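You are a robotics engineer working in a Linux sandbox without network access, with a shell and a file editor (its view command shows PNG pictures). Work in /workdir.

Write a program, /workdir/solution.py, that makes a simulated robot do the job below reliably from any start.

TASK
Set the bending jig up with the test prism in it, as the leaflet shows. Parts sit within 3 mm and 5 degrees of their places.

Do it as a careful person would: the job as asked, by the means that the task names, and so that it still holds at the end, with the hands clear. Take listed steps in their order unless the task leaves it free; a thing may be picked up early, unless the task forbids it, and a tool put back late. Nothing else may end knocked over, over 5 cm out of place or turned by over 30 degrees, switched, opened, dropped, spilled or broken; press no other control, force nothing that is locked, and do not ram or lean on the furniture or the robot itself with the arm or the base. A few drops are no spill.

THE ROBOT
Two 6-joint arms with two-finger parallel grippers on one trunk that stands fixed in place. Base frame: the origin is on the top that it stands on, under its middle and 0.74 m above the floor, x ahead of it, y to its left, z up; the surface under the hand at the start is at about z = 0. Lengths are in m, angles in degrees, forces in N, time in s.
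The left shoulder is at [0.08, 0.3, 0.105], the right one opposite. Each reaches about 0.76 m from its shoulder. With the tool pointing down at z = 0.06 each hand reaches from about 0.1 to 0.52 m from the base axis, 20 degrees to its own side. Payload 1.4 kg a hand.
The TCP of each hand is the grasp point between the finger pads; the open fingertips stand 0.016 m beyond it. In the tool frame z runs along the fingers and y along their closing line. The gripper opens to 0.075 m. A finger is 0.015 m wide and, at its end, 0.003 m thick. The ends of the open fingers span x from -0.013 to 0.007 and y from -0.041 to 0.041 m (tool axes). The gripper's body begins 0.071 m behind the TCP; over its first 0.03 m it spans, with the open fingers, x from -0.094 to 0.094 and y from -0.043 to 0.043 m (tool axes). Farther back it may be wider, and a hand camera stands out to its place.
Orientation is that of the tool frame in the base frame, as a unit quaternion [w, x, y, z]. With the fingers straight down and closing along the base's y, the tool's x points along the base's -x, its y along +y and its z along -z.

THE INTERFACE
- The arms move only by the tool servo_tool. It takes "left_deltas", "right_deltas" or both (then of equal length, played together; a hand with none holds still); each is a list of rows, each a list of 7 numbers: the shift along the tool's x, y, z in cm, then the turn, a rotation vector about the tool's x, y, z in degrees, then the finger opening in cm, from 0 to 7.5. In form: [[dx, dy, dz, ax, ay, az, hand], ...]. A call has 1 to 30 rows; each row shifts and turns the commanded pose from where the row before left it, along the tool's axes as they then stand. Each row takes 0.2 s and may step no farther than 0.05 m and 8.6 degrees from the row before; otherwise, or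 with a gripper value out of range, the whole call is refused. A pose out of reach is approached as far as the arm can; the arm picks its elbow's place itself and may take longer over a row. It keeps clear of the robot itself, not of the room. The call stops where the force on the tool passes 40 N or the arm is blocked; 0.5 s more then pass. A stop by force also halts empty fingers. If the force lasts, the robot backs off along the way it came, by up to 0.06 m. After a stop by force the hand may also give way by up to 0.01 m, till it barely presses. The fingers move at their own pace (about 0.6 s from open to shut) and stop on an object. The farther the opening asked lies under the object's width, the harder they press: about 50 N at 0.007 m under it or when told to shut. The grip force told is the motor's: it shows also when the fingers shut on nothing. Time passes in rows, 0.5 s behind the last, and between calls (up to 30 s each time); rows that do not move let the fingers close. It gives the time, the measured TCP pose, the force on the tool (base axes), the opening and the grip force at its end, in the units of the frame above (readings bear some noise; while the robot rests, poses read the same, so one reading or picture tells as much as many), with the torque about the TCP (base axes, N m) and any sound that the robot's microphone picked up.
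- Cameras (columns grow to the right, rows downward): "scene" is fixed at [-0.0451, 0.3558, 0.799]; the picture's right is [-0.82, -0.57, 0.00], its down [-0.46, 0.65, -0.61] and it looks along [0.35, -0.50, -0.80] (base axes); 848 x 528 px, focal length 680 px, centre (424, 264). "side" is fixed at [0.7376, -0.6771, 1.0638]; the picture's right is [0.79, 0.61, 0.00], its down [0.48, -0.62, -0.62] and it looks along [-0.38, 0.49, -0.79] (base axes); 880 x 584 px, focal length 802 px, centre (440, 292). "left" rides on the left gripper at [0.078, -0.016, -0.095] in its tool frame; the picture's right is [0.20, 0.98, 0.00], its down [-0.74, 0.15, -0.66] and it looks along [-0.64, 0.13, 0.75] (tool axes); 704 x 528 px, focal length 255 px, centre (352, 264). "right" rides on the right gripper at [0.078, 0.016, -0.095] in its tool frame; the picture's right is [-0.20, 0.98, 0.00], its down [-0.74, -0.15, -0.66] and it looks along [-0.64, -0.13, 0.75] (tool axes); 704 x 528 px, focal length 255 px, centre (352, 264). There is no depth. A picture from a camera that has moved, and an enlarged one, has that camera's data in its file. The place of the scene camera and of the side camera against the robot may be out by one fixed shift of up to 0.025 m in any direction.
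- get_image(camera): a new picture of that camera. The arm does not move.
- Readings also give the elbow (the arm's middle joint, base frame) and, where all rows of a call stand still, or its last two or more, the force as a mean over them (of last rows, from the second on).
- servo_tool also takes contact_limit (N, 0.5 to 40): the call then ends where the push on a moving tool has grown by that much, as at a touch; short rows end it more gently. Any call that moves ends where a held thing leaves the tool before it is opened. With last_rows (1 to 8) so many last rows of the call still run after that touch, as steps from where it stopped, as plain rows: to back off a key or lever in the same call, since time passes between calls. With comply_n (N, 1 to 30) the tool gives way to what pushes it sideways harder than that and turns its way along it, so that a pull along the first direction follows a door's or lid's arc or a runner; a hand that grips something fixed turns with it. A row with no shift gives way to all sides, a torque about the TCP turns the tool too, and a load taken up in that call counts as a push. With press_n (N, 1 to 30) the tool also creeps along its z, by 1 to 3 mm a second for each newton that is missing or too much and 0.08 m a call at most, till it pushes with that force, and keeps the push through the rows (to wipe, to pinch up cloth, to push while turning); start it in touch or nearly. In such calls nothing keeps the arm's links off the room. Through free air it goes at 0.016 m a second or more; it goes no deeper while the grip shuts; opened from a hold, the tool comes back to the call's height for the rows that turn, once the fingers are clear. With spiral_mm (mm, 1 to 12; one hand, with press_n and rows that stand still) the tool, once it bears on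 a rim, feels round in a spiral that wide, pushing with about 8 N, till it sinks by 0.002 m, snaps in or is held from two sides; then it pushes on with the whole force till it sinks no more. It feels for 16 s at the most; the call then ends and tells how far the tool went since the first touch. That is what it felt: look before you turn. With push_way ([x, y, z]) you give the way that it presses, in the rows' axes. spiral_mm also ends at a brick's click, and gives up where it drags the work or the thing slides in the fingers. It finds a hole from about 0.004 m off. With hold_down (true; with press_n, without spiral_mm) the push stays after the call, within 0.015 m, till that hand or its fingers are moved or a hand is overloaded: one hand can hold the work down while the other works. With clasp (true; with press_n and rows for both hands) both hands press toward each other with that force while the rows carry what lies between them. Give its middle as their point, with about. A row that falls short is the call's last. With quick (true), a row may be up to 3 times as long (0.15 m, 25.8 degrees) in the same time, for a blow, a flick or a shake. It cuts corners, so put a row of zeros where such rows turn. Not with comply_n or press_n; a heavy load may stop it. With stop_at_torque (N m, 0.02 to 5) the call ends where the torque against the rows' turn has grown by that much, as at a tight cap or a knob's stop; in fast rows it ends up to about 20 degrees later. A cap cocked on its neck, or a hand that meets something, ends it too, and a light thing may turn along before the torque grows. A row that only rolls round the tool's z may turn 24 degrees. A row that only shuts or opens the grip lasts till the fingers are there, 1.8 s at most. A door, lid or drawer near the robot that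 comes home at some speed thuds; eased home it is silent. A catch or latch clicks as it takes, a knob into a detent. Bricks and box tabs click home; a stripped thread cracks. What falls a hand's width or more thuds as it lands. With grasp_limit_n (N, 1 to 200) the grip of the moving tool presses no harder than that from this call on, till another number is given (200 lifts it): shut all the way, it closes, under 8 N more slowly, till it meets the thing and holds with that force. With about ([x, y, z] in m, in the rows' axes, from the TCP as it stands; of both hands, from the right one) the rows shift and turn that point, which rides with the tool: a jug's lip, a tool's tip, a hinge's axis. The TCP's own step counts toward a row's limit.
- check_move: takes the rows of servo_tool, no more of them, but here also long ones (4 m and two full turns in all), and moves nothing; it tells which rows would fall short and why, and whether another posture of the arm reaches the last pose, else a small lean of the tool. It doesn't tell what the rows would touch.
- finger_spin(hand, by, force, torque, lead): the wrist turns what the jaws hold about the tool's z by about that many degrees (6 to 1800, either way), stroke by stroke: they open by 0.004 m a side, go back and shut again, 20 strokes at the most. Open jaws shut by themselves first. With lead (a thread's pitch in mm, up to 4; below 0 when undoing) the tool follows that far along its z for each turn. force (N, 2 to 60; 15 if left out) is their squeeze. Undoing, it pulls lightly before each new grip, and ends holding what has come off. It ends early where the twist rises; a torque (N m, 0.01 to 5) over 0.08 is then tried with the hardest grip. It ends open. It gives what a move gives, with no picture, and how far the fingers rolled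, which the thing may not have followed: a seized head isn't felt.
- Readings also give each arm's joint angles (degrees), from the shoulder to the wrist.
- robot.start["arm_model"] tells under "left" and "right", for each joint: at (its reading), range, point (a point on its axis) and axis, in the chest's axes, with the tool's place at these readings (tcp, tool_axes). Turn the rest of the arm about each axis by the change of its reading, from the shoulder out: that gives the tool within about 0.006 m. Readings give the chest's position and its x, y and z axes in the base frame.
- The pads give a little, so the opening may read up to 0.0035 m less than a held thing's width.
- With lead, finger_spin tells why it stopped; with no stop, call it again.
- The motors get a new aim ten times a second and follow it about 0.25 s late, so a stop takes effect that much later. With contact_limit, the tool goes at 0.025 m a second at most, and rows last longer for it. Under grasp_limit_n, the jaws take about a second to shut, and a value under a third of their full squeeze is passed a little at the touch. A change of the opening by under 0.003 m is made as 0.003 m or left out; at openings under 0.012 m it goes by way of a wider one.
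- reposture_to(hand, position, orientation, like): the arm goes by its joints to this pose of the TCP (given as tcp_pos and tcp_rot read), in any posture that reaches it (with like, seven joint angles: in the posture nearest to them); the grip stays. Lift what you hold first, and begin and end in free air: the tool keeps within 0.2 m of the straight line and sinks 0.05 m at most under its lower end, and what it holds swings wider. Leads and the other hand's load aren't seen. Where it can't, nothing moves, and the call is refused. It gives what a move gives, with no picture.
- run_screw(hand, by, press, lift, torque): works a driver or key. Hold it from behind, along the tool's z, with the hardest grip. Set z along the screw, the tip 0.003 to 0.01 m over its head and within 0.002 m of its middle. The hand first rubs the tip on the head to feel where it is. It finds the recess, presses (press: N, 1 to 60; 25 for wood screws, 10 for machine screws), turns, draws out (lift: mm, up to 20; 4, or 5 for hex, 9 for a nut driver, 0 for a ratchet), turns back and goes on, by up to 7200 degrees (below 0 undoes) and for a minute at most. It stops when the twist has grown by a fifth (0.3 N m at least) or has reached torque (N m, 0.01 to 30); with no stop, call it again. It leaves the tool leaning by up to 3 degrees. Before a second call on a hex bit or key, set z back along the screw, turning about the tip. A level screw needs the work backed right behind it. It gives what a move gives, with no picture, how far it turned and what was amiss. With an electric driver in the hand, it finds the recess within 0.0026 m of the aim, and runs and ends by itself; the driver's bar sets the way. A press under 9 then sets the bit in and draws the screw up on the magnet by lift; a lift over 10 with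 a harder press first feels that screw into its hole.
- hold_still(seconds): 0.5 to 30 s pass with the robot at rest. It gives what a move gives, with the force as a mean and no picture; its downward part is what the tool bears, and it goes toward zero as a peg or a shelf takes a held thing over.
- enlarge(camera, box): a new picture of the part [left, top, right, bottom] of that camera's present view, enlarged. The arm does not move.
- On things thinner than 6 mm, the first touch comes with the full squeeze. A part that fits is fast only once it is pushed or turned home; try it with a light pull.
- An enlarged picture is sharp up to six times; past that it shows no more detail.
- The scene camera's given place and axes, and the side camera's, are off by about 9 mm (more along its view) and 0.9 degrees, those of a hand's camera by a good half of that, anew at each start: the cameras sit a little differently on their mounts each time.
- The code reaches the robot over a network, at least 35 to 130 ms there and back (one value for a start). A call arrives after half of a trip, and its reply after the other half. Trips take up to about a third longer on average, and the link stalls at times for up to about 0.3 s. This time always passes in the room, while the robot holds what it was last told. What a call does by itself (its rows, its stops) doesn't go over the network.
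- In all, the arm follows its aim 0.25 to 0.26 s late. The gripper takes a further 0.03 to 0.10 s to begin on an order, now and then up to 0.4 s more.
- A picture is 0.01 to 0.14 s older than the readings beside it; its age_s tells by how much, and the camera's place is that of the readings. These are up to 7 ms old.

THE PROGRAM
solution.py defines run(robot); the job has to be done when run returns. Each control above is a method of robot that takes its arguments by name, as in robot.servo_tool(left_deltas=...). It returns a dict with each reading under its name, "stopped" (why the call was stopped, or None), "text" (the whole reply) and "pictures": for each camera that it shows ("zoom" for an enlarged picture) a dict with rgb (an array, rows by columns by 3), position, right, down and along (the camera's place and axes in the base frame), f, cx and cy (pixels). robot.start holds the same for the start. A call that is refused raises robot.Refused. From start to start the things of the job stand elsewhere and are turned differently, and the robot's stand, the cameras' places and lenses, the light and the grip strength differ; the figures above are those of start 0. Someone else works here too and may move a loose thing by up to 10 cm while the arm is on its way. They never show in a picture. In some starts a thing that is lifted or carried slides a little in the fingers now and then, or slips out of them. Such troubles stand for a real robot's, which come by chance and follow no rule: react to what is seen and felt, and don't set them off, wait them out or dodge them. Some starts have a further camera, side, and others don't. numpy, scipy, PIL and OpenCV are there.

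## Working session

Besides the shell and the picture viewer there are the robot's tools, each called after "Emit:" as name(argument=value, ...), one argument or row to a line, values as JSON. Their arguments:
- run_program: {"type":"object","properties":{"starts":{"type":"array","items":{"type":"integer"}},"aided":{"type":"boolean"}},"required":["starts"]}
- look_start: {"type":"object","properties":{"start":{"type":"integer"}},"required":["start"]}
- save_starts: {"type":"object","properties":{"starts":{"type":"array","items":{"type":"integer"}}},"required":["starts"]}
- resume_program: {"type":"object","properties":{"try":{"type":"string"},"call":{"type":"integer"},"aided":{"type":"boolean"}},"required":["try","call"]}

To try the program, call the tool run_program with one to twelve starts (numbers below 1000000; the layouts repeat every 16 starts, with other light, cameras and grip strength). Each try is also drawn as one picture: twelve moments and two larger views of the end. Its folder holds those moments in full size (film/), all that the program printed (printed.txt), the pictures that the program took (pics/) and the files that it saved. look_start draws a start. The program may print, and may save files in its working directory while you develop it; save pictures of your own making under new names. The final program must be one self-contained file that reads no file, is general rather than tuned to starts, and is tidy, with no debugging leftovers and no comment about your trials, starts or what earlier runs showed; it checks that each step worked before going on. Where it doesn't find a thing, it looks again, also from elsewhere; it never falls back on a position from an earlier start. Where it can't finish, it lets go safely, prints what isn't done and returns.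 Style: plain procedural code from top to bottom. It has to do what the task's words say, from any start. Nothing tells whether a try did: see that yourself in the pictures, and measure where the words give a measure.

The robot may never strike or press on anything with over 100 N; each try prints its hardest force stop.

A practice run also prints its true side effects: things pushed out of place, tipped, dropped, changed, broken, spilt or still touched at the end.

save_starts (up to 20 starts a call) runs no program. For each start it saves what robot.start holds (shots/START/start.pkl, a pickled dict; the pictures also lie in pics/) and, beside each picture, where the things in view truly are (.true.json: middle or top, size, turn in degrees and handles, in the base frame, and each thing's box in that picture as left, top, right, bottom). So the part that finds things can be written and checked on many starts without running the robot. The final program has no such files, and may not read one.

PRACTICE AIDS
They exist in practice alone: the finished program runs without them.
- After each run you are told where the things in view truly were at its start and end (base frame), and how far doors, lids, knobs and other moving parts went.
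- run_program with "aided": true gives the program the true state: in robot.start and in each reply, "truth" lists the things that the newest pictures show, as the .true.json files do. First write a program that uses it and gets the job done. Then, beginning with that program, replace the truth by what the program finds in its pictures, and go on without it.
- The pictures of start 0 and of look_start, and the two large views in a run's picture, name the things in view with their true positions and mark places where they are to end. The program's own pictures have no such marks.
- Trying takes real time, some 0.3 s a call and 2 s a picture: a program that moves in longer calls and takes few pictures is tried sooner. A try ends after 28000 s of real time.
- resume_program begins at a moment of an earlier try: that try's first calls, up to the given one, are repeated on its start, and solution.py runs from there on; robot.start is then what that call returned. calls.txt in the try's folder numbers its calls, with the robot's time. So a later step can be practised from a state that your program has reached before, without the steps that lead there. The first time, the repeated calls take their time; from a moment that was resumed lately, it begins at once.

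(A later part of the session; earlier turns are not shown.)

```bash
cd /workdir && cat src/5_arm.py src/6_look.py
```

```text
# ---------------------------------------------------------------- moving the arms
# A link trails its command by the joint's friction and the gear's play, and sags by an amount that is
# learnt on the way. Moves end with the same run-up of all joints, so that they stick alike each time.

FRICTION = np.array([0.38, 0.63, 0.47, 0.38, 0.47, 0.44]) * DEG
RUN_UP = np.array([1.2, 1.8, 1.8, -1.6, 1.5, 1.3]) * DEG
GEAR_PLAY = np.array([0.13, 0.03, 0.02, 0.03, 0.07, 0.09]) * DEG
JOINT_SIGNS = {"left": np.array([-1, 1, 1, 1, -1, -1]), "right": np.ones(6)}
WIDE_OPEN = 75


def take_readings(reply):
    for hand, arm in arms.items():
        angles = (np.array(reply[hand + "_joint angles"])[[0, 1, 3, 4, 5, 6]] - [0, 0, 0, 0, 90, 0]) * DEG
        told = frame(R=Rotation.from_quat(np.roll(reply[hand + "_tcp_rot"], -1)).as_matrix())
        pose = blend(told, tool_pose(hand, angles * JOINT_SIGNS[hand]), 0.5)
        motors = joints_for(hand, frame(reply[hand + "_tcp_pos"], pose[:3, :3]))
        change = motors - arm.get("motors", motors)
        joints = np.clip(arm.get("joints", motors), motors - GEAR_PLAY, motors + GEAR_PLAY)
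        fade(SLOTS[hand][6:12], ARM_DOUBT[6:12], np.exp(-np.abs(change).max() / (25 * DEG)))
        arm.update(motors=motors, joints=joints, width=reply[hand + "_gripper_width"] / MM)


def forget_command(hand):
    arms[hand].update(command=arms[hand]["motors"], aim=arms[hand]["joints"], way=np.zeros(6), sag=np.zeros(6))


def follow(hand, path):
    """Leads the arm's links through these joint angles, one row each."""
    arm = arms[hand]
    aim, way, command = arm["aim"], arm["way"], arm["command"]
    needed = np.abs(np.array(path) - aim).max(0) > 0.3 * DEG
    rows = []
    for joints in path:
        moving = needed & (((joints - aim) * way > 0) | (np.abs(joints - aim) > 0.15 * DEG))
        way, aim = np.where(moving, np.sign(joints - aim), way), np.where(moving, joints, aim)
        before = tool_pose(hand, command)
        command = np.where(moving, np.clip(aim + arm["sag"] + way * FRICTION, LOWEST - DEG, HIGHEST + DEG), command)
        step = inverse(before) @ tool_pose(hand, command)
        rows.append([*(step[:3, 3] * 100), *(turn_vector(step[:3, :3]) / DEG), arm["opening"] / 10])
    for first in range(0, len(rows), 30):
        try:
            reply = rig["robot"].servo_tool(**{hand + "_deltas": np.array(rows[first:first + 30]).tolist()})
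            take_readings(reply)
            trouble = reply["stopped"]
        except rig["robot"].Refused as refusal:
            trouble = str(refusal)
        if trouble:
            forget_command(hand)
            raise Mishap(f"the {hand} arm was stopped: {trouble}")
    arm.update(command=command, aim=aim, way=way)


def learn_sag(hand):
    """To be called after a move through free air."""
    arm = arms[hand]
    if np.abs(arm["aim"] - arm["joints"]).max() > 5 * DEG:
        forget_command(hand)
        raise Mishap(f"the {hand} arm did not get to its place")
    arm["sag"] = arm["sag"] + 0.8 * (arm["aim"] - arm["joints"])


def eased(count):
    shares = np.linspace(0, 1, count + 1)[1:]
    return shares ** 2 * (3 - 2 * shares)


def paced(hand, joints_at, step):
    """Rows along a way, given as joint angles for shares from 0 to 1, that start and end gently."""
    poses = [tool_pose(hand, joints_at(share)) for share in np.linspace(0, 1, 13)]
    pace = 12 * np.max([gap(A, B) for A, B in zip(poses, poses[1:])], 0) / [step, 160 * DEG * step]
    return [joints_at(share) for share in eased(int(1.5 * pace.max()) + 2)]


def swing_through(hand, corners):
    """Turns the joints from one set of angles to the next, and runs up to the last."""
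    start = corners[-1] - RUN_UP
    corners = [arms[hand]["aim"], *corners[:-1], start]
    path = [joints for a, b in zip(corners, corners[1:]) if np.abs(a - b).max() > 0.1 * DEG
            for joints in paced(hand, lambda share: a + share * (b - a), 36 * MM)]
    follow(hand, path + [start + share * RUN_UP for share in (0, *eased(5))])
    learn_sag(hand)


def line_up(hand, goal, points, tolerance):
    """Brings the tool to a pose close by, till some points in its frame stand right as seen from above."""
    joints = joints_to(hand, goal)
    if joint_room(joints) < 0:
        raise Mishap(f"the {hand} arm can't reach that far")
    for _ in range(5):
        miss = moved(true_tool(hand), points) - moved(goal, points)
        if np.linalg.norm(miss[:, :2], axis=1).max() < tolerance and -2 * MM < miss[:, 2].mean() < 5 * MM:
            return
        swing_through(hand, [joints])


def shift_height(hand, change, step=12 * MM):
    """Moves the tool straight up or down, by at most `step` in a row."""
    start = true_tool(hand, arms[hand]["aim"])
    path = paced(hand, lambda share: joints_to(hand, raised(start, share * change)), step)
    follow(hand, [np.clip(joints, LOWEST, HIGHEST) for joints in path])


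def held_up(hand):
    """How far the tool stays above its aim."""
    return true_tool(hand)[2, 3] - true_tool(hand, arms[hand]["aim"])[2, 3]


def set_fingers(hand, opening):
    arms[hand]["opening"] = opening
    follow(hand, [arms[hand]["aim"]] * 3)


# ---------------------------------------------------------------- looking

MOUNTS = {"left": frame((0.078, -0.016, -0.0945), turn(np.array([-34.31, -27.97, 74.7]) * DEG)),
          "right": frame((0.078, 0.016, -0.095), turn(np.array([-29.48, -36.21, 96.83]) * DEG))}
SEARCH_STEP = {"base": 5, "board": 5, "leaflet": 9, "prism": 4, "crosshead": 4, "pad": 3, "roller": 3, "column": 3}
# The ways in which each thing can rest on the table, the usual one first.
RESTS = {"leaflet": [spun(2, -90)], "base": [np.eye(4)], "board": [np.eye(4)], "prism": [shifted(0, 0, 20)],
         "roller": [shifted(0, 0, 5) @ spun(0, 90)], "column": [shifted(0, 0, 7) @ spun(0, 90)],
         "crosshead": [shifted(0, 0, z) @ spun(0, tilt) for z, tilt in ((0, 0), (15.5, 90), (39, 180))],
         "pad": [shifted(0, 0, z) @ spun(0, tilt) for z, tilt in ((0, 0), (5.5, 43), (17, 90), (22, 180))]}
TABLE_MIDDLE, TABLE_REACH = np.array([0.36, 0, 0]), (0.32, 0.58)
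NEARBY = (0.14, 0.14)
FOUND = 0.5


def links_model(hand):
    """A rough shape of an arm as it stands."""
    model = empty_model()
    pan, shoulder = arms[hand]["joints"][:2]
    elbow = ROOT[hand] + about(2, pan) @ [0.02 + UPPER_ARM * np.sin(shoulder), 0, UPPER_ARM * np.cos(shoulder)]
    wrist = moved(true_tool(hand), -WRIST_TO_TCP) + WRIST_LINK * UP
    cube = np.array(list(product((-40, 40), repeat=3)))
    for a, b in ((ROOT[hand], elbow), (elbow, wrist)):
        add_hull(model, np.vstack([a / MM + cube, b / MM + cube]))
    return model


def as_picture(shot, camera):
    u, _, v = np.linalg.svd(np.stack([shot["right"], shot["down"], shot["along"]], 1))
    picture = {key: shot[key] for key in ("rgb", "f", "cx", "cy")}
    picture.update(camera=camera, given=frame(shot["position"], u @ v))
    if camera in HANDS:
        picture.update(joints=arms[camera]["joints"], fingers=finger_model(round(arms[camera]["width"])))
    else:
        picture["arms"] = [body for hand in HANDS for body in (
            (links_model(hand), np.eye(4)), (hand_model(WIDE_OPEN), true_tool(hand)))]
    return picture


def shoot(camera, focus=None):
    """A new picture, enlarged to show the points of the world in `focus` if that is given."""
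    if focus is not None:
        lens = rig["robot"].start["pictures"][camera]
        size = np.array(lens["rgb"].shape[1::-1])
        spots = np.clip(pixels(lens, moved(inverse(camera_pose(as_picture(lens, camera))), focus)), 0, size)
        half = size * np.clip((np.ptp(spots, axis=0) / size).max() + 0.08, 0.3 if camera in HANDS else 0.2, 1) / 2
        if half[0] < 0.42 * size[0]:
            middle = np.clip((spots.min(0) + spots.max(0)) / 2, half, size - half)
            box = np.round([*(middle - half), *(middle + half)]).astype(int).tolist()
            return as_picture(rig["robot"].enlarge(camera=camera, box=box)["pictures"]["zoom"], camera)
    return as_picture(rig["robot"].get_image(camera=camera)["pictures"][camera], camera)


def screens_for(picture, name):
    """All that may hide the named thing, in the camera's frame."""
    back = inverse(camera_pose(picture))
    screens = [(model, back @ pose) for model, pose in obstacles([name]) + picture.get("arms", [])]
    if picture["camera"] in HANDS:
        screens.append((picture["fingers"], inverse(arms[picture["camera"]]["mount"])))
    return screens


def best_fit(picture, model, expected, doubt, screens, starts, enough=0.6):
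    """Fits a model from one start after the other, till one does well."""
    best = None
    for start in starts:
        result = fit(picture, model, expected, doubt, screens, start, (4, 2.5, 1.5, 0.8, 0.5))
        if best is None or result["score"] > best["score"]:
            best = result
        if best["score"] > enough:
            break
    return fit(picture, model, expected, doubt, screens, best["pose"], (0.5, 0.3))


def scattered(model, expected, doubt, count):
    """The expected pose, and others such as the doubt allows."""
    draws = np.random.default_rng(0).normal(size=(count, 6)) * np.linspace(0, 1.5, count)[:, None] ** 0.5
    return (twisted(expected, change, model["middle"]) for change in draws @ np.linalg.cholesky(doubt).T)


def doubt_about(local, pivot, shifts, turns):
    """The doubt of a pose that may be out by so many mm and degrees along the axes it is given in."""
    R = local[:3, :3].T
    slopes = np.block([[R, R @ np.cross(moved(local, pivot), np.eye(3))], [0 * R, R]])
    return (slopes * np.concatenate([np.array(shifts) * MM, np.array(turns) * DEG]) ** 2) @ slopes.T


def calibrate_camera(hand):
    """Finds how the hand's camera sits by looking at the fingers."""
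    picture = shoot(hand, moved(true_tool(hand), MM * np.array(list(product((-30, 8), (-52, 52), (-20, 18))))))
    model, expected = picture["fingers"], inverse(MOUNTS[hand])
    doubt = doubt_about(expected, model["middle"], (5, 5, 5), (0.35, 0.35, 0.35))
    result = best_fit(picture, model, expected, doubt, [], scattered(model, expected, doubt, 14), 0.75)
    if result["score"] > FOUND:
        arms[hand]["mount"] = inverse(result["pose"])
    return result["score"] > FOUND


def candidates(name, picture, rests, centre, reach):
    """Places on the table where the picture may show a thing, the best first, each with its merit."""
    model, camera, screens = model_of(name), camera_pose(picture), screens_for(picture, name)
    back, others = inverse(camera), obstacles([name] + [n for n in things if things[n]["on"] in (name, *HANDS)])
    found = []
    for pose in search(picture, camera, screens, model, rests, centre, reach, SEARCH_STEP[kind(name)] * MM):
        if clearance([(model, pose)], others) > -15 * MM:
            doubt = doubt_about(frame(R=pose[:3, :3]), np.zeros(3), (8, 8, 10), (2, 2, 6))
            result = fit(picture, model, back @ pose, doubt, screens, back @ pose, (4, 2.5, 1.5, 1))
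            colours = colour_match(picture, model, result["pose"], screens)
            merit = result["score"] * min(1, 0.45 + 0.8 * colours) * min(1, 0.5 + result["share"])
            found.append({"merit": merit, "pose": pose, "seen": result["pose"], "picture": picture})
    return sorted(found, key=lambda entry: -entry["merit"])


def sight(name, picture, starts=None):
    """Looks for a thing on the table about where it is expected, and learns from it."""
    model, screens = model_of(name), screens_for(picture, name)
    expected, _, doubt = expectation(name, picture, belief["mean"])
    result = best_fit(picture, model, expected, doubt, screens, starts or [expected])
    blur = np.sqrt(np.trace(doubt[:3, :3]))
    if not starts and (result["score"] < 0.6 or blur > 6 * MM):
        pose = pose_of(name)
        rests = [spun(2, yaw) @ frame((0, 0, pose[2, 3]), pose[:3, :3]) for yaw in (-10, -5, 0, 5, 10)]
        near = candidates(name, picture, rests, pose[:3, 3] * [1, 1, 0], (2 * blur + 10 * MM,) * 2)
        other = best_fit(picture, model, expected, doubt, screens, [entry["seen"] for entry in near[:2]] or [expected])
        result = max(result, other, key=lambda entry: entry["score"])
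    change = twist(expected, result["pose"], model["middle"])
    if result["score"] < FOUND or result["share"] < 0.12 or change @ np.linalg.solve(doubt, change) > 60:
        return False
    learn(name, picture, result)
    return True


def adopt(name, entry):
    """Takes a candidate for the thing's new place, if it stands a closer look."""
    before = things.get(name), belief["mean"].copy(), belief["doubt"].copy()
    put_on_table(name, entry["pose"])
    if sight(name, entry["picture"], [entry["seen"]]):
        return True
    things[name], belief["mean"], belief["doubt"] = before
    if not things[name]:
        del things[name]
    return False


def turned(spot, rest, turns):
    return [spot @ spun(2, yaw) @ rest for yaw in turns]


def turned_rests(name, count=1):
    """The first so many of a thing's rests, each turned in all the ways that look different."""
    rests = []
    for rest in RESTS[kind(name)][:count]:
        level = abs(rest[2, 2]) > 0.99
        turns = {"leaflet": range(-44, 45, 4), "board": range(0, 360, 6), "pad": [0] if level else range(0, 360, 20),
                 "crosshead": range(0, 180 if level else 360, 6)}.get(kind(name), range(0, 180, 6))
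        rests += turned(np.eye(4), rest, turns)
    return rests


def seek(name, picture, rests, centre, reach):
    """Searches a part of the table for a thing, and checks the likely places in enlarged pictures."""
    model, checked = model_of(name), []
    for entry in candidates(name, picture, rests, centre * [1, 1, 0], reach)[:4]:
        place = moved(entry["pose"], model["middle"])
        if entry["merit"] < 0.33 or any(np.linalg.norm(place - other) < 15 * MM for other in checked):
            continue
        checked.append(place)
        if entry["merit"] < 0.68 or len(rests) > 60 or kind(name) == "pad":
            close = shoot(picture["camera"], box_around(place, model["radius"] + 15 * MM))
            entry = max([{"merit": 0}] + candidates(name, close, rests, entry["pose"][:3, 3] * [1, 1, 0], (0.025, 0.025)),
                        key=lambda other: other["merit"])
        if entry["merit"] > FOUND and adopt(name, entry):
            return True
    return False


def sight_or_seek(name, picture):
    """Looks for the base or the board where it is expected, and else as far round as it may have been moved."""
    return sight(name, picture) or seek(name, shoot(picture["camera"]), turned_rests(name), pose_of(name)[:3, 3], NEARBY)


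def measure(name, picture, shifts, turns, tries=12, least=FOUND):
    """Measures how a thing sits on what it rides on; it may be out by so much along that one's axes."""
    model, local = model_of(name), things[name]["local"]
    expected = inverse(camera_pose(picture)) @ pose_of(name)
    pivot = model["middle"] - (0 if things[name]["on"] in HANDS else local[:3, :3].T @ moved(local, model["middle"]))
    doubt = doubt_about(local, pivot, shifts, turns)
    result = best_fit(picture, model, expected, doubt, screens_for(picture, name), scattered(model, expected, doubt, tries))
    if result["score"] < least or result["share"] < 0.15:
        return False
    things[name]["local"] = local @ inverse(expected) @ result["pose"]
    return True


def box_around(point, half):
    return point + half * np.array(list(product((-1, 1), repeat=3)))
```

```bash
cd /workdir && cat src/7_plan.py
```

```text
# ---------------------------------------------------------------- planning

def spins(step):
    return [spun(2, angle) for angle in range(0, 360, step)]


def grasps(heights, depths, tilts, offsets=(0,)):
    """Tool poses in a part's frame, with their costs; the pads meet the part so far beyond the TCP."""
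    return [(shifted(offset, 0, height) @ spun(1, -tilt) @ frame(R=DOWN) @ shifted(1, 0, -depth), abs(offset) / 25)
            for offset, height, depth, tilt in product(offsets, heights, depths, tilts)]


ROD_TURNS = [flip @ spin for flip in (np.eye(4), spun(0, 180)) for spin in spins(10)]
# For each kind of part: its width and the opening to take it (mm), how far above its seat it comes
# free (mm), its main axis, its grasps, and the turns that leave it as it is.
PARTS = {
    "roller": {"width": 10, "opening": 24, "entry": 18, "axis": 2,
               "grasps": grasps((0, 5), (10.5, 12.5), range(70, 141, 10)), "turns": ROD_TURNS},
    "column": {"width": 14, "opening": 40, "entry": 22, "axis": 2,
               "grasps": grasps((24, 36), (9, 12), range(0, 71, 10)), "turns": ROD_TURNS},
    "prism": {"width": 40, "opening": 64, "entry": 12, "axis": 0, "grasps": grasps((-2,), (9,), range(-30, 41, 5)),
              "turns": [spun(0, roll) @ spin for roll in range(0, 360, 90) for spin in spins(180)]},
    "crosshead": {"width": 31, "opening": 56, "entry": 48, "axis": 0,
                  "grasps": grasps((21,), (9,), range(-30, 46, 5), (0, 24)), "turns": spins(180)},
    "pad": {"width": 34, "opening": 58, "entry": 9, "axis": 2,
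            "grasps": grasps((15,), (9,), range(-50, 71, 10)), "turns": spins(10)}}
SPOTS = [frame((x, y, 0)) for x, y in product(np.arange(0.17, 0.54, 0.045), np.arange(-0.36, 0.37, 0.045))]
FINGERTIPS = MM * np.array([[0, -15, 12], [0, 15, 12]])
FAR = 30 * MM
# The room to be left in the joints and round the hand, when a grasp is chosen and when it is a given.
WIDE_MARGINS, NARROW_MARGINS = (3 * DEG, 0.8 * MM), (1.5 * DEG, -1 * MM)


def distance_to(model, points):
    points = points[((points > model["low"] - FAR) & (points < model["high"] + FAR)).all(1)]
    if not len(points):
        return np.inf
    return np.maximum.reduceat(points @ model["planes"][:, :3].T + model["planes"][:, 3], model["first_planes"], 1).min()


def clearance(bodies, others):
    """The least gap between some (model, pose) pairs and others, up to FAR; below 0 where they overlap."""
    least = FAR
    for (a, A), (b, B) in product(bodies, others):
        if np.linalg.norm(moved(A, a["middle"]) - moved(B, b["middle"])) < a["radius"] + b["radius"] + FAR:
            T = inverse(B) @ A
            spare = 10 * MM if b is MODELS["leaflet"] else 0
            least = min(least, distance_to(b, moved(T, a["probes"])) - spare,
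                        distance_to(a, moved(inverse(T), b["probes"])) - spare)
    return least


def lowest(bodies):
    return min(moved(pose, model["corners"])[:, 2].min() for model, pose in bodies)


def height_to_clear(name, pose, tool):
    """How far the tool must rise for its fingertips to be well above a part."""
    top = moved(pose, model_of(name)["corners"])[:, 2].max()
    return max(top - moved(tool, 16 * MM * UP)[2] + 12 * MM, 25 * MM)


def height_to_free(name):
    """How far a part must rise to be well out of its seat or holder."""
    return max(PARTS[kind(name)]["entry"] + 12, 32) * MM


def strain(hand, tool, rise, least_room):
    """How awkward it is for the arm to hold the tool so, and so much higher; infinite if it can't."""
    joints = joints_to(hand, tool)
    room = joint_room(joints)
    if room > least_room:
        room = min(room, joint_room(joints_to(hand, raised(tool, rise))))
    if room < least_room:
        return np.inf
    return ((np.arccos(min(-tool[2, 2], 1)) / (40 * DEG)) ** 2 + max(0, 1.25 - room / (8 * DEG)) ** 2
            + 0.3 * (joints[5] / (100 * DEG)) ** 2 + max(0, 2 - joints[2] / (25 * DEG)) ** 2)


def best_turn(hand, name, pose, opening, grasp, bound, margins):
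    """The cheapest of a part's like poses at which the hand can take or leave it, and the cost."""
    least_room, least_gap = margins
    options = []
    for like in PARTS[kind(name)]["turns"]:
        tool = pose @ like @ grasp
        if tool[2, 2] < -0.3:
            rise = max(height_to_clear(name, pose, tool), height_to_free(name))
            options.append((strain(hand, tool, rise, least_room), rise, pose @ like))
    best, others = (bound, None), obstacles([name]) + [(model_of(name), pose)]
    for cost, rise, like in sorted(options, key=lambda option: option[0]):
        if cost >= best[0]:
            break
        room = FAR
        for height in (0, rise / 3, rise):
            body = [(hand_model(opening), raised(like @ grasp, height))]
            room = min(room, lowest(body), clearance(body, others)) if room > least_gap else room
        cost += max(0, 1.6 - room / (2.5 * MM)) ** 2
        if room > least_gap and cost < best[0]:
            best = cost, like
    return best


def all_holds(name):
    return [(hand, grasp, cost) for hand in HANDS for grasp, cost in PARTS[kind(name)]["grasps"]]


def best_hold(name, holds, take=None, put=None, margins=WIDE_MARGINS):
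    """The cheapest of some (hand, grasp, cost) to take a part at one pose and put it at another, or None."""
    part, best = PARTS[kind(name)], {"cost": 14.0}
    for hand, grasp, cost in holds:
        plan = {"hand": hand, "grasp": grasp, "cost": cost}
        for step, pose, opening in (("put", put, part["width"] + 12), ("take", take, part["opening"])):
            if pose is not None:
                more, plan[step] = best_turn(hand, name, pose, opening, grasp, best["cost"] - plan["cost"], margins)
                if plan[step] is None:
                    break
                plan["cost"] += more
        else:
            best = plan
    return best if "hand" in best else None


def plan_put(hand, name, goal):
    """How the hand can put a part at its goal, as it holds it now, or None."""
    return best_hold(name, [(hand, inverse(things[name]["local"]), 0)], put=goal, margins=NARROW_MARGINS)


def plan_lay_aside(hand, name, goal):
    """Where on the table to leave a held part, if possible so that a hand can take it on to its goal."""
    onward = [other for other in all_holds(name) if best_hold(name, [other], put=goal)]
    others, near = obstacles([name]), (pose_of(name)[:3, 3] + goal[:3, 3]) / 2
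    options = []
    for spot in sorted(SPOTS, key=lambda spot: np.linalg.norm(spot[:3, 3] - near)):
        for pose in turned(spot, RESTS[kind(name)][0], range(0, 180, 30)):
            plan = clearance([(model_of(name), pose)], others) > 25 * MM and plan_put(hand, name, pose)
            if plan:
                second = best_hold(name, onward, pose, goal)
                options.append((plan["cost"] + (second["cost"] if second else 100), plan["put"]))
        if any(cost < 2 + len(options) / 15 for cost, _ in options):
            break
    if not options:
        raise Mishap(f"there is no free spot for the {name}")
    return min(options, key=lambda option: option[0])[1]


def tilted(hand, tool, degrees):
    """The tool with its fingers tilted away from the arm's foot."""
    outward = unit((tool[:3, 3] - ROOT[hand]) * [1, 1, 0])
    return frame(tool[:3, 3], turn(np.cross(outward, UP) * degrees * DEG) @ tool[:3, :3])


def lifted(hand, tool, height):
    """Joint angles for the tool so much higher, and tilted as far as the wrist needs; or None."""
    for tilt in range(0, 61, 3):
        joints = joints_to(hand, tilted(hand, raised(tool, height), tilt))
        if joint_room(joints) > 0.5 * DEG:
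            return joints
    return None


def hand_bodies(hand, tool):
    return ([(hand_model(round(max(arms[hand]["width"], arms[hand]["opening"]))), tool)]
            + [(model_of(name), tool @ things[name]["local"]) for name in held_by(hand)])


def way_is_free(hand, a, b, others, spare, floor):
    for share in np.linspace(0, 1, int(np.abs(b - a).max() / (2.5 * DEG)) + 3):
        bodies = hand_bodies(hand, true_tool(hand, a + share * (b - a)))
        if lowest(bodies) < floor or clearance(bodies, others) < spare:
            return False
    return True


def travel(hand, goal):
    """Takes the tool to a pose by the lowest free way: up, across and down."""
    others = obstacles(held_by(hand))
    floor = 50 * MM if held_by(hand) else 135 * MM
    ends = []
    for tool in (true_tool(hand), goal):
        spare = min(clearance(hand_bodies(hand, tool), others), 8 * MM) - 2 * MM
        tops = [(height, lifted(hand, tool, height * MM)) for height in (0, 15, 35, 60, 90, 120, 160, 200)]
        ends.append([(height, top) for height, top in tops if top is not None
                     and way_is_free(hand, top, top, others, 14 * MM, floor)
                     and way_is_free(hand, joints_to(hand, tool), top, others, spare, -1)])
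    for (_, a), (height, b) in sorted(product(*ends), key=lambda pair: pair[0][0] + pair[1][0]):
        if way_is_free(hand, a, b, others, 14 * MM, floor):
            swing_through(hand, [a, b, joints_to(hand, goal)] if height else [a, b])
            return
    raise Mishap(f"there is no free way for the {hand} arm")


def park_pose(hand):
    return true_tool(hand, np.array([55 if hand == "left" else -55, -25, 100, 75, 0, 0]) * DEG)


def park(hand):
    if gap(true_tool(hand), park_pose(hand))[0] > 30 * MM:
        travel(hand, park_pose(hand))


def turn_to(hand):
    """Gets the other arm out of this one's way."""
    park(HANDS[hand == "left"])


def view_pose(hand, point, roll=0):
    """A free pose from which the hand's camera looks down on a point, and its cost."""
    best, others = (np.inf, None), obstacles()
    for tilt, spin in product(range(10, 56, 15), (0, 30, -30, 60, -60)):
        pan = np.arctan2(*(point - ROOT[hand])[1::-1])
        tool = tilted(hand, frame(point, about(2, pan + (roll + spin) * DEG) @ DOWN), tilt)
        tool = tool @ frame((0, 0, (0.175 - point[2]) / tool[2, 2]))
        cost = strain(hand, tool, 0, WIDE_MARGINS[0]) + abs(spin) / 30
        if cost < best[0] and clearance(hand_bodies(hand, tool), others) > 20 * MM:
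            best = cost, tool
    return best


def view(point, hands=HANDS, roll=0):
    """A picture of a point's surroundings by the hand that gets there more easily, or None."""
    hand = min(hands, key=lambda hand: np.linalg.norm(point - ROOT[hand]))
    tool = view_pose(hand, point, roll)[1]
    if tool is None:
        return None
    turn_to(hand)
    travel(hand, tool)
    return shoot(hand)
```

```bash
cd /workdir && cat src/8_job.py; cat dev/hooks.py; cat build.sh dev/g.sh
```

```text
# ---------------------------------------------------------------- finding the things

ON_BOARD = {"roller 1": shifted(20, 0, 21) @ spun(0, 90), "roller 2": shifted(75, 0, 21) @ spun(0, 90),
            "column 1": shifted(-60, 35, 63), "column 2": shifted(-60, -35, 63)}
SEATS = {"roller": [shifted(x, 0, 35) @ spun(0, 90) for x in (50, -50)], "prism": [shifted(0, 0, 60)],
         "column": [shifted(0, y, 73) for y in (58, -58)],
         "crosshead": [shifted(0, 0, 80) @ spun(2, 90)], "pad": [shifted(0, 0, 110.5)]}
VIEW_POINTS = [np.array([x, y, 0]) for x, y in product((0.24, 0.48), (-0.4, -0.13, 0.13, 0.4))]
last_places = {}


def fixed_cameras():
    return [camera for camera in FIXED_CAMERAS if camera in rig["robot"].start["pictures"]]


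def lose(name):
    last_places[name] = pose_of(name)[:3, 3]
    del things[name]


def lookouts(near):
    """Pictures from one place after the other, each with the part of the table to search in it."""
    for hand in HANDS:
        if np.linalg.norm(true_tool(hand)[:2, 3] - near[:2]) < 0.1:
            yield shoot(hand), near, NEARBY
    yield view(near), near, NEARBY
    for hand in HANDS:
        park(hand)
    for camera in fixed_cameras():
        yield shoot(camera), TABLE_MIDDLE, TABLE_REACH
    for hand, roll in product(HANDS, (-50, 50)):
        yield view(near, [hand], roll), near, NEARBY
    for point in sorted(VIEW_POINTS, key=lambda point: np.linalg.norm(point - near)):
        yield view(point), point, (0.2, 0.2)


def find(name):
    """Finds a thing whose place is not known: in its holder or seat, or lying anywhere on the table."""
    near = last_places.get(name, TABLE_MIDDLE)
    homes = [("board", local) for local in ON_BOARD.values() if local is ON_BOARD.get(name)]
    homes += [("base", seat) for seat in free_seats(name)]
    for picture, centre, reach in lookouts(near):
        if picture is None:
            continue
        for on, local in homes:
            things[name] = {"on": on, "local": local}
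            if (picture["camera"] in HANDS and np.linalg.norm(pose_of(name)[:2, 3] - near[:2]) < 0.06
                    and sight(on, picture) and measure(name, picture, (2, 2, 2), (3, 3, 3), least=0.6)):
                return
            del things[name]
        if seek(name, picture, turned_rests(name, 4), centre, reach):
            return
    raise Mishap(f"the {name} can't be found")


def start_up(robot):
    """Lifts the hands off the table's things, parks them, and finds how their cameras sit."""
    rig["robot"] = robot
    spreads = np.concatenate(list(DOUBTS.values()))
    belief.update(mean=0 * spreads, doubt=np.diag(spreads ** 2))
    things.clear()
    arms.update({hand: {"opening": WIDE_OPEN, "mount": MOUNTS[hand]} for hand in HANDS})
    take_readings(robot.start)
    for hand in HANDS:
        forget_command(hand)
        swing_through(hand, [lifted(hand, true_tool(hand), rise * MM) for rise in (25, 70)])
        park(hand)
        calibrate_camera(hand)


def survey():
    """Finds what the fixed cameras show, and ties both arms to them by looks at the base."""
    pictures = [shoot(camera) for camera in fixed_cameras()]
    for name in ("leaflet", "base", "board", "crosshead", "prism", "pad"):
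        centre, reach = (np.array([0.68, 0, 0]), (0.2, 0.35)) if name == "leaflet" else (TABLE_MIDDLE, TABLE_REACH)
        if any(seek(name, picture, turned_rests(name), centre, reach) for picture in pictures) and name == "base":
            for picture in pictures:
                sight(name, picture)
    for name in ("base", "board"):
        if name not in things:
            find(name)
    things.update({name: {"on": "board", "local": local} for name, local in ON_BOARD.items()})
    for hand in HANDS:
        for roll in (-35, 35):
            picture = view(pose_of("base")[:3, 3], [hand], roll)
            if picture and not sight_or_seek("base", picture):
                find("base")


# ---------------------------------------------------------------- taking and setting down

def free_seats(name):
    """The seats for a part that no other part has taken, the farthest from the board's arm first."""
    taken = [thing["local"] for other, thing in things.items() if other != name and thing["on"] == "base"]
    seats = [seat for seat in SEATS.get(kind(name), []) if all(gap(seat, local)[0] > 5 * MM for local in taken)]
    return sorted(seats, key=lambda seat: -np.linalg.norm((pose_of("base") @ seat)[:3, 3] - ROOT["right"]))


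def is_seated(name):
    axis, local = PARTS[kind(name)]["axis"], things[name]["local"]
    return things[name]["on"] == "base" and any(
        gap(seat, local)[0] < 2.7 * MM and abs(seat[:3, axis] @ local[:3, axis]) > np.cos(4.5 * DEG)
        for seat in SEATS[kind(name)])


def look_at(hand, name):
    """Measures a part that lies before the hand."""
    on = things[name]["on"]
    corners = moved(pose_of(name), model_of(name)["corners"])
    picture = shoot(hand, np.vstack([corners, box_around(corners.mean(0), 40 * MM if on == "table" else 55 * MM)]))
    if on == "table":
        seen = sight(name, picture)
    else:
        if not sight(on, picture):
            picture = shoot(hand)
            if not sight_or_seek(on, picture):
                find(on)
                raise Mishap(f"the {on} was not where it had been")
        seen = measure(name, picture, (1.5, 1.5, 1), (2.5, 2.5, 2.5))
    if not seen:
        lose(name)
        raise Mishap(f"the {name} is not where it should be")


def in_fingers(hand, name):
    return abs(arms[hand]["width"] - PARTS[kind(name)]["width"] + 1) < 4


def check_hold(hand, name):
    if not in_fingers(hand, name):
        raise Mishap(f"the {name} is not in the fingers")


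def take(name, goal):
    """Grips a part, if possible so that the hand can bring it to its goal, and lifts it clear."""
    plan = best_hold(name, all_holds(name), pose_of(name), goal) or best_hold(name, all_holds(name), pose_of(name))
    if not plan:
        raise Mishap(f"no hand can take the {name}")
    hand, planned = plan["hand"], plan["take"] @ plan["grasp"]
    grasp = inverse(pose_of(name)) @ planned
    rise = height_to_clear(name, pose_of(name), planned)

    def tool_by_sight():
        look_at(hand, name)
        distance, angle = gap(pose_of(name) @ grasp, planned)
        if distance > 20 * MM or angle > 10 * DEG:
            raise Mishap(f"the {name} lies elsewhere than thought")
        return pose_of(name) @ grasp

    turn_to(hand)
    arms[hand]["opening"] = PARTS[kind(name)]["opening"]
    travel(hand, true_tool(hand, lifted(hand, planned, rise + 10 * MM)))
    tool = tool_by_sight()
    for tolerance in (1.6 * MM, 2 * MM, 2.5 * MM):
        line_up(hand, raised(tool, rise), FINGERTIPS, 1.2 * MM)
        shift_height(hand, tool[2, 3] - true_tool(hand)[2, 3])
        tool = tool_by_sight()
        if 1.2 * MM < true_tool(hand)[2, 3] - tool[2, 3] < 5 * MM:
            shift_height(hand, tool[2, 3] - true_tool(hand)[2, 3] + 0.5 * MM)
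        if np.abs(moved(inverse(tool) @ true_tool(hand), FINGERTIPS) - FINGERTIPS).max() < tolerance:
            break
        shift_height(hand, rise)
    else:
        raise Mishap(f"the fingers don't get to the {name}")
    set_fingers(hand, 0)
    things[name] = {"on": hand, "local": inverse(plan["grasp"])}
    check_hold(hand, name)
    shift_height(hand, height_to_free(name), 8 * MM)
    learn_sag(hand)
    check_hold(hand, name)


def look_at_seat(hand, name, seat):
    """Measures the base and the held part in one picture; gives the part's pose on the base."""
    check_hold(hand, name)
    corners = moved(pose_of(name), model_of(name)["corners"])
    around = box_around(moved(pose_of("base"), seat[:3, 3] * [1, 1, 0] + 40 * MM * UP), 45 * MM)
    picture = shoot(hand, np.vstack([corners, around]))
    if not sight("base", picture):
        if not sight_or_seek("base", shoot(hand)):
            find("base")
        raise Mishap("the base was not where it had been")
    if not (measure(name, picture, (3, 0.4, 3), (0.6, 5, 0.6), 20)
            or measure(name, shoot(hand), (8, 0.4, 8), (0.6, 20, 0.6), 80)):
        raise Mishap(f"the {name} can't be made out in the fingers")
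    return inverse(pose_of("base")) @ pose_of(name)


def lower(hand, name, level):
    """Lowers a held part till it rests, which it should at this height."""
    for _ in range(8):
        left = pose_of(name)[2, 3] - level
        if left < 0.3 * MM or held_up(hand) > 9 * MM:
            return
        shift_height(hand, -min(left + 2.5 * MM, 20 * MM), 5 * MM)


def let_go(hand, name):
    set_fingers(hand, PARTS[kind(name)]["width"] + 12)
    shift_height(hand, height_to_clear(name, pose_of(name), true_tool(hand)), 10 * MM)
    learn_sag(hand)
    look_at(hand, name)


def set_in(hand, name, seat):
    """Brings a held part over its seat, lines it up by sight, lowers it till it sits, and lets go."""
    planned, entry = things[name]["local"], PARTS[kind(name)]["entry"] * MM
    corners = model_of(name)["corners"]
    corners = corners[moved(seat, corners)[:, 2] < moved(seat, corners)[:, 2].min() + 12 * MM]

    def tool_at(height):
        return raised(pose_of("base") @ seat @ inverse(things[name]["local"]), height)

    travel(hand, tool_at(height_to_free(name)))
    for look in range(6):
        miss = moved(look_at_seat(hand, name, seat), corners) - moved(seat, corners)
        distance, angle = gap(inverse(things[name]["local"]), inverse(planned))
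        if distance > 6 * MM or angle > 6 * DEG:
            raise Mishap(f"the {name} has slid in the fingers")
        if look and np.linalg.norm(miss[:, :2], axis=1).max() < (1.1 + 0.1 * look) * MM:
            break
        line_up(hand, tool_at(entry + 5 * MM), moved(things[name]["local"], corners), 0.9 * MM)
    else:
        raise Mishap(f"the {name} can't be lined up with its seat")
    for _ in range(2):
        lower(hand, name, (pose_of("base") @ seat)[2, 3])
        if look_at_seat(hand, name, seat)[2, 3] - seat[2, 3] < 2 * MM:
            things[name] = {"on": "base", "local": seat}
            let_go(hand, name)
            return
    raise Mishap(f"the {name} does not go home")


def lay_aside(hand, name, goal):
    spot = plan_lay_aside(hand, name, goal)
    travel(hand, raised(spot @ inverse(things[name]["local"]), height_to_free(name)))
    check_hold(hand, name)
    lower(hand, name, spot[2, 3] - 3 * MM)
    put_on_table(name, spot, PLACE_DOUBT / 8)
    let_go(hand, name)


def get_clear(name):
    """After a mishap: notes a part that has left the fingers, and lifts the hands out of the work."""
    for hand in HANDS:
        if name in held_by(hand) and not in_fingers(hand, name):
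            lose(name)
        if not held_by(hand) and arms[hand]["opening"] == 0:
            set_fingers(hand, PARTS[kind(name)]["opening"])
        others = obstacles(held_by(hand))
        for height in np.arange(0, 80, 10) * MM:
            bodies = hand_bodies(hand, raised(true_tool(hand, arms[hand]["aim"]), height))
            if clearance(bodies, others) > 10 * MM and lowest(bodies) > 25 * MM:
                break
        if height:
            shift_height(hand, height, 8 * MM)


# ---------------------------------------------------------------- the job

def fit_part(name):
    """Takes the step that the part's state calls for, again and again, till the part sits."""
    failures = 0
    for _ in range(24):
        try:
            goal = pose_of("base") @ free_seats(name)[0]
            if name not in things:
                find(name)
            elif is_seated(name):
                return True
            elif things[name]["on"] in HANDS:
                hand = things[name]["on"]
                plan = plan_put(hand, name, goal)
                if plan and failures % 4 < 3:
                    set_in(hand, name, inverse(pose_of("base")) @ plan["put"])
                else:
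                    lay_aside(hand, name, goal)
            else:
                take(name, goal)
        except Mishap as mishap:
            print(f"Trying again, as {mishap}.")
            failures += 1
            if failures > 7:
                return False
            get_clear(name)
    return False


def run(robot):
    try:
        start_up(robot)
        survey()
        for name in ORDER:
            if not fit_part(name):
                raise Mishap(f"the {name} can't be fitted")
        for hand in HANDS:
            park(hand)
        print("The jig is set up.")
    except Mishap as mishap:
        print("Stopped:", mishap)


# ======== development hooks
import time as _time, pickle as _pickle, traceback as _tb
np.set_printoptions(precision=2, suppress=True, linewidth=200)
_D = {"n": 0, "calls": 0, "t": 0, "pics": [], "t0": _time.time()}
def _log(*a): print(f"[{_D['calls']} {_D['t']:.0f}s]", *a, flush=True)
def _wrap(name, after=None, before=None):
    f = globals()[name]
    def g(*a, **k):
        if before: before(*a, **k)
        r = f(*a, **k)
        if after: after(r, *a, **k)
        return r
    globals()[name] = g
class _Robot:
    def __init__(s, r): s.r = r; s.start = r.start; s.Refused = r.Refused
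    def __getattr__(s, n):
        def f(**k):
            _D["calls"] += 1
            r = getattr(s.r, n)(**k); _D["t"] = r.get("t", _D["t"]); _D["reply"] = r
            if r.get("truth"): _D["truth"] = r["truth"]
            if r.get("stopped"): _log("STOPPED", r["stopped"])
            for l in r["text"].splitlines():
                if "sound" in l.lower() or "heard" in l.lower() or "short" in l.lower(): _log("TEXT", l[:200])
            return r
        return f
def _pic(p, *a, **k):
    _D["n"] += 1; p["n"] = _D["n"]; p["marks"] = []; _D["pics"].append(p)
    p["state"] = dict(call=_D["calls"], things={n: dict(t) for n, t in things.items()}, belief={k: v.copy() for k, v in belief.items()}, arms={h: dict(a) for h, a in arms.items()}, truth=_D.get("truth"))
    for q in _D["pics"][:-6]:
        if q["camera"] in HANDS:
            for key in (0.8, 1.3, 2.2, "colours"): q.pop(key, None)
_wrap("shoot", _pic)
def _kind(model): return next((k for k, m in MODELS.items() if m is model), "fingers")
def _bf(r, picture, model, expected, doubt, screens, starts, *a):
    c = twist(expected, r["pose"], model["middle"])
    _log(f"  fit #{picture.get('n')} {picture['camera']} f{picture['f']:.0f} {_kind(model)} s={r['score']:.2f} sh={r['share']:.2f} chi={c @ np.linalg.solve(doubt, c):.0f}", (c[:3] / MM).round(1), (c[3:] / DEG).round(1))
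    if "marks" in picture: picture["marks"].append((_kind(model), r["score"], pixels(picture, moved(r["pose"], visible_edges(picture, model, r["pose"], screens)[0]))))
_wrap("best_fit", _bf)
_wrap("candidates", lambda r, name, picture, *a: _log(f"  cand #{picture.get('n')} {picture['camera']} {name}", [(round(float(e["merit"]), 2), (e["pose"][:3, 3] / MM).round().astype(int).tolist()) for e in r[:3]]))
def _bh(r, name, holds, take=None, put=None, margins=None):
    import sys
    if sys._getframe(2).f_code.co_name == "take" or sys._getframe(3).f_code.co_name == "fit_part":
        _log("PLAN", name, r and (r["hand"], round(float(r["cost"]), 2), *[(joints_to(r["hand"], r[k] @ r["grasp"]) / DEG).round().astype(int).tolist() for k in ("take", "put") if k in r], (inverse(r["grasp"])[:3, 3] / MM).round().tolist()))
_wrap("best_hold", _bh)
_wrap("plan_lay_aside", lambda r, hand, name, *a: _log("ASIDE", name, (r[:3, 3] / MM).round()))
def _gl(tag):
    def f(r, hand, *a):
        T = true_tool(hand); goal = true_tool(hand, arms[hand]["aim"]); rep = _D["reply"]
        _log(f"  {tag} {hand[0]} z={goal[2,3]/MM:.0f} err", ((T[:3, 3] - goal[:3, 3]) / MM).round(1), f"{gap(T, goal)[1]/DEG:.1f}", "F", np.round(rep[hand + "_contact_force"]), f"w={arms[hand]['width']:.1f}", "sag", (arms[hand]["sag"] / DEG).round(1))
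    return f
_wrap("shift_height", _gl("shift"))
_wrap("swing_through", _gl("swing"))
_wrap("lose", lambda r, name: _log("LOST", name, (last_places[name] / MM).round()))
def _found(r, name):
    T = pose_of(name); _log("FOUND", name, things[name]["on"], (T[:3, 3] / MM).round(), "z", T[:3, 2].round(2))
_wrap("find", _found)
def _la(r, hand, name):
    if things[name]["on"] == "base":
        L = things[name]["local"]; S = min(SEATS[kind(name)], key=lambda S: gap(S, L)[0]); k = PARTS[kind(name)]["axis"]
        _log("CHECK", name, ((L[:3, 3] - S[:3, 3]) / MM).round(1), f"{np.arccos(min(1, abs(L[:3, k] @ S[:3, k]))) / DEG:.1f}")
_wrap("look_at", _la)
_wrap("set_fingers", lambda r, hand, o: _log("  fingers", hand, o, arms[hand]["width"], _D["reply"][hand + "_finger_force"]))
def _seat(r, hand, name, seat):
    D = r @ inverse(seat); _log("  SEAT", name, ((r[:3, 3] - seat[:3, 3]) / MM).round(1), (turn_vector(D[:3, :3]) / DEG).round(1))
_wrap("look_at_seat", _seat)
_Mishap_init = Mishap.__init__
Mishap.__init__ = lambda s, m: (_log("MISHAP", m), Exception.__init__(s, m))[1]
_run = run
def run(robot):
    try:
        _run(_Robot(robot))
    except Exception:
        print(_tb.format_exc())
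    _log("END real", round(_time.time() - _D["t0"]), "cpu", round(_time.process_time()))
    out = []
    for p in _D["pics"]:
        q = {k: v for k, v in p.items() if k in ("f", "cx", "cy", "camera", "given", "joints", "n", "marks", "state")}
        q["rgb"] = cv2.imencode(".jpg", p["rgb"], [cv2.IMWRITE_JPEG_QUALITY, 97, cv2.IMWRITE_JPEG_SAMPLING_FACTOR, cv2.IMWRITE_JPEG_SAMPLING_FACTOR_444])[1]; out.append(q)
    _pickle.dump((out, None), open("data.pkl", "wb"))
#!/bin/sh
cd /workdir; cat src/*.py > solution.py; [ "$1" = final ] || cat dev/hooks.py >> solution.py; python3 -c "exec(open('solution.py').read())"; wc -l solution.py
#!/bin/sh
# dev/g.sh RUN [from-call to-call] : events only, or everything within calls
f=$(ls -d /workdir/runs/$1*|head -1)/printed.txt
if [ -z "$2" ]; then grep -E "STOP|MISH|TEXT|LOST|FOUND|ASIDE|CHECK|Trace|Error|END|jig is" $f | cut -c1-150
else awk -v a=$2 -v b=$3 '{n=substr($1,2)+0} n>=a && n<=b' $f | sed 's/ sag .*//' | cut -c1-${W:-150}; fi
```

```bash
cd /workdir && cat dev/util.py dev/show.py; ls runs | tail -12; ls dev; nproc
```

```text
import pickle,cv2,numpy as np,glob,os
for _f in sorted(glob.glob('/workdir/src/*.py')): exec(compile(open(_f).read(),_f,'exec'))
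np.set_printoptions(precision=2,suppress=True,linewidth=170)
def load(run):
    d=glob.glob(f'/workdir/runs/{run}*')[0]
    P,L=pickle.load(open(d+'/data.pkl','rb'))
    for p in P: p['rgb']=cv2.imdecode(p['rgb'],1)
    return P,L
def mont(ims,out='/tmp/a.png',cols=2,scale=1.0):
    ims=[cv2.resize(i,None,fx=scale,fy=scale,interpolation=cv2.INTER_AREA if scale<1 else cv2.INTER_CUBIC) for i in ims]
    W=max(i.shape[1] for i in ims);H=max(i.shape[0] for i in ims)
    m=np.zeros((H*((len(ims)+cols-1)//cols),W*cols,3),np.uint8)
    for k,i in enumerate(ims):
        if i.ndim==2: i=np.dstack([i]*3)
        m[(k//cols)*H:(k//cols)*H+i.shape[0],(k%cols)*W:(k%cols)*W+i.shape[1]]=i
    cv2.imwrite(out,m[...,::-1])
def draw(p,m,T,screens=(),im=None,col=(255,0,0)):
    im=p['rgb'].copy() if im is None else im
    for a in pixels(p,moved(T,visible_edges(p,m,T,screens)[0])): cv2.circle(im,(int((a[0]-.5)*16),int((a[1]-.5)*16)),10,col,-1,cv2.LINE_AA,4)
    return im
def rpose(r,h):
    q=r[h+'_tcp_rot']
    return frame(r[h+'_tcp_pos'],Rotation.from_quat([q[1],q[2],q[3],q[0]]).as_matrix())
def cpose(p):
    u,_,v=np.linalg.svd(np.stack([p['right'],p['down'],p['along']],1))
    return frame(p['position'],u@v)
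def jread(r,h):
    a=np.array(r[h+'_joint angles'])[[0,1,3,4,5,6]]; a[4]-=90
    return a*DEG*([-1,1,1,1,-1,-1] if h=='left' else 1)
import json
KIND={'bending jig base':'base','jig parts board':'board','test prism':'prism','crosshead':'crosshead','pressure pad':'pad','leaflet':'leaflet','support roller':'roller','guide column':'column'}
def true_pose(t):
    k=KIND[t['name']]; c=t['centre']
    if k=='roller': return frame(c)@spun(2,t['yaw'])@spun(0,90)
    return frame([c[0],c[1],c[2] if k in('prism','column') else t['foot_top_z'][0]])@spun(2,t['yaw']+(90 if k=='crosshead' else 0))
def truths(s):
    T={}
    for f in sorted(glob.glob(f'/workdir/shots/{s}/pics/*.true.json')):
        for t in json.load(open(f))['things']: T[KIND[t['name']]]=true_pose(t)
    return T
def shot(s): return pickle.load(open(f'/workdir/shots/{s}/start.pkl','rb'))
def restore(p):
    st=p['state']; things.clear(); things.update({n:dict(t) for n,t in st['things'].items()}); belief.update({k:v.copy() for k,v in st['belief'].items()}); arms.update({h:dict(a) for h,a in st['arms'].items()})
    if p['camera'] in HANDS: p['fingers']=finger_model(round(arms[p['camera']]['width']))
    else: p['arms']=[b for h in HANDS for b in((links_model(h),np.eye(4)),(hand_model(75),true_tool(h)))]
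    return p
def pic(P,n): return restore([p for p in P if p['n']==n][0])
import sys
exec(open('/workdir/dev/util.py').read())
P,_=load(sys.argv[1]); ims=[]
sc=float(os.environ.get('S',0.6))
for n in sys.argv[2:]:
    p=[p for p in P if p['n']==int(n)][0]; im=p['rgb'].copy(); last={}
    for k,s,pts in p['marks']: last[k]=(s,pts)
    for (k,(s,pts)),col in zip(last.items(),[(255,0,0),(0,255,0),(255,255,0),(0,255,255)]*3):
        if not os.environ.get('RAW'):
            for a in pts: cv2.circle(im,(int((a[0]-.5)*16),int((a[1]-.5)*16)),14,col,-1,cv2.LINE_AA,4)
    cv2.putText(im,f"{n} "+' '.join(f'{k} {s:.2f}' for k,(s,_) in last.items()),(5,25),0,.8,(255,0,255),2); ims.append(im)
mont(ims,'/tmp/a.png',min(len(ims),3 if sc<.8 else 2),sc)
005_start4
006_start1
006_start2
006_start7
007_start13
008_start13
008_start7
009_start0
009_start3
009_start4
009_start8
010_start0
armcal.pkl
armcal.py
base.json
cal.py
calf.py
calmodels.py
fric.py
fric2.py
g.sh
hooks.py
k0.py
plan.py
reg.pkl
show.py
src_007
src_old
tour.py
util.py
v0.py
2
```

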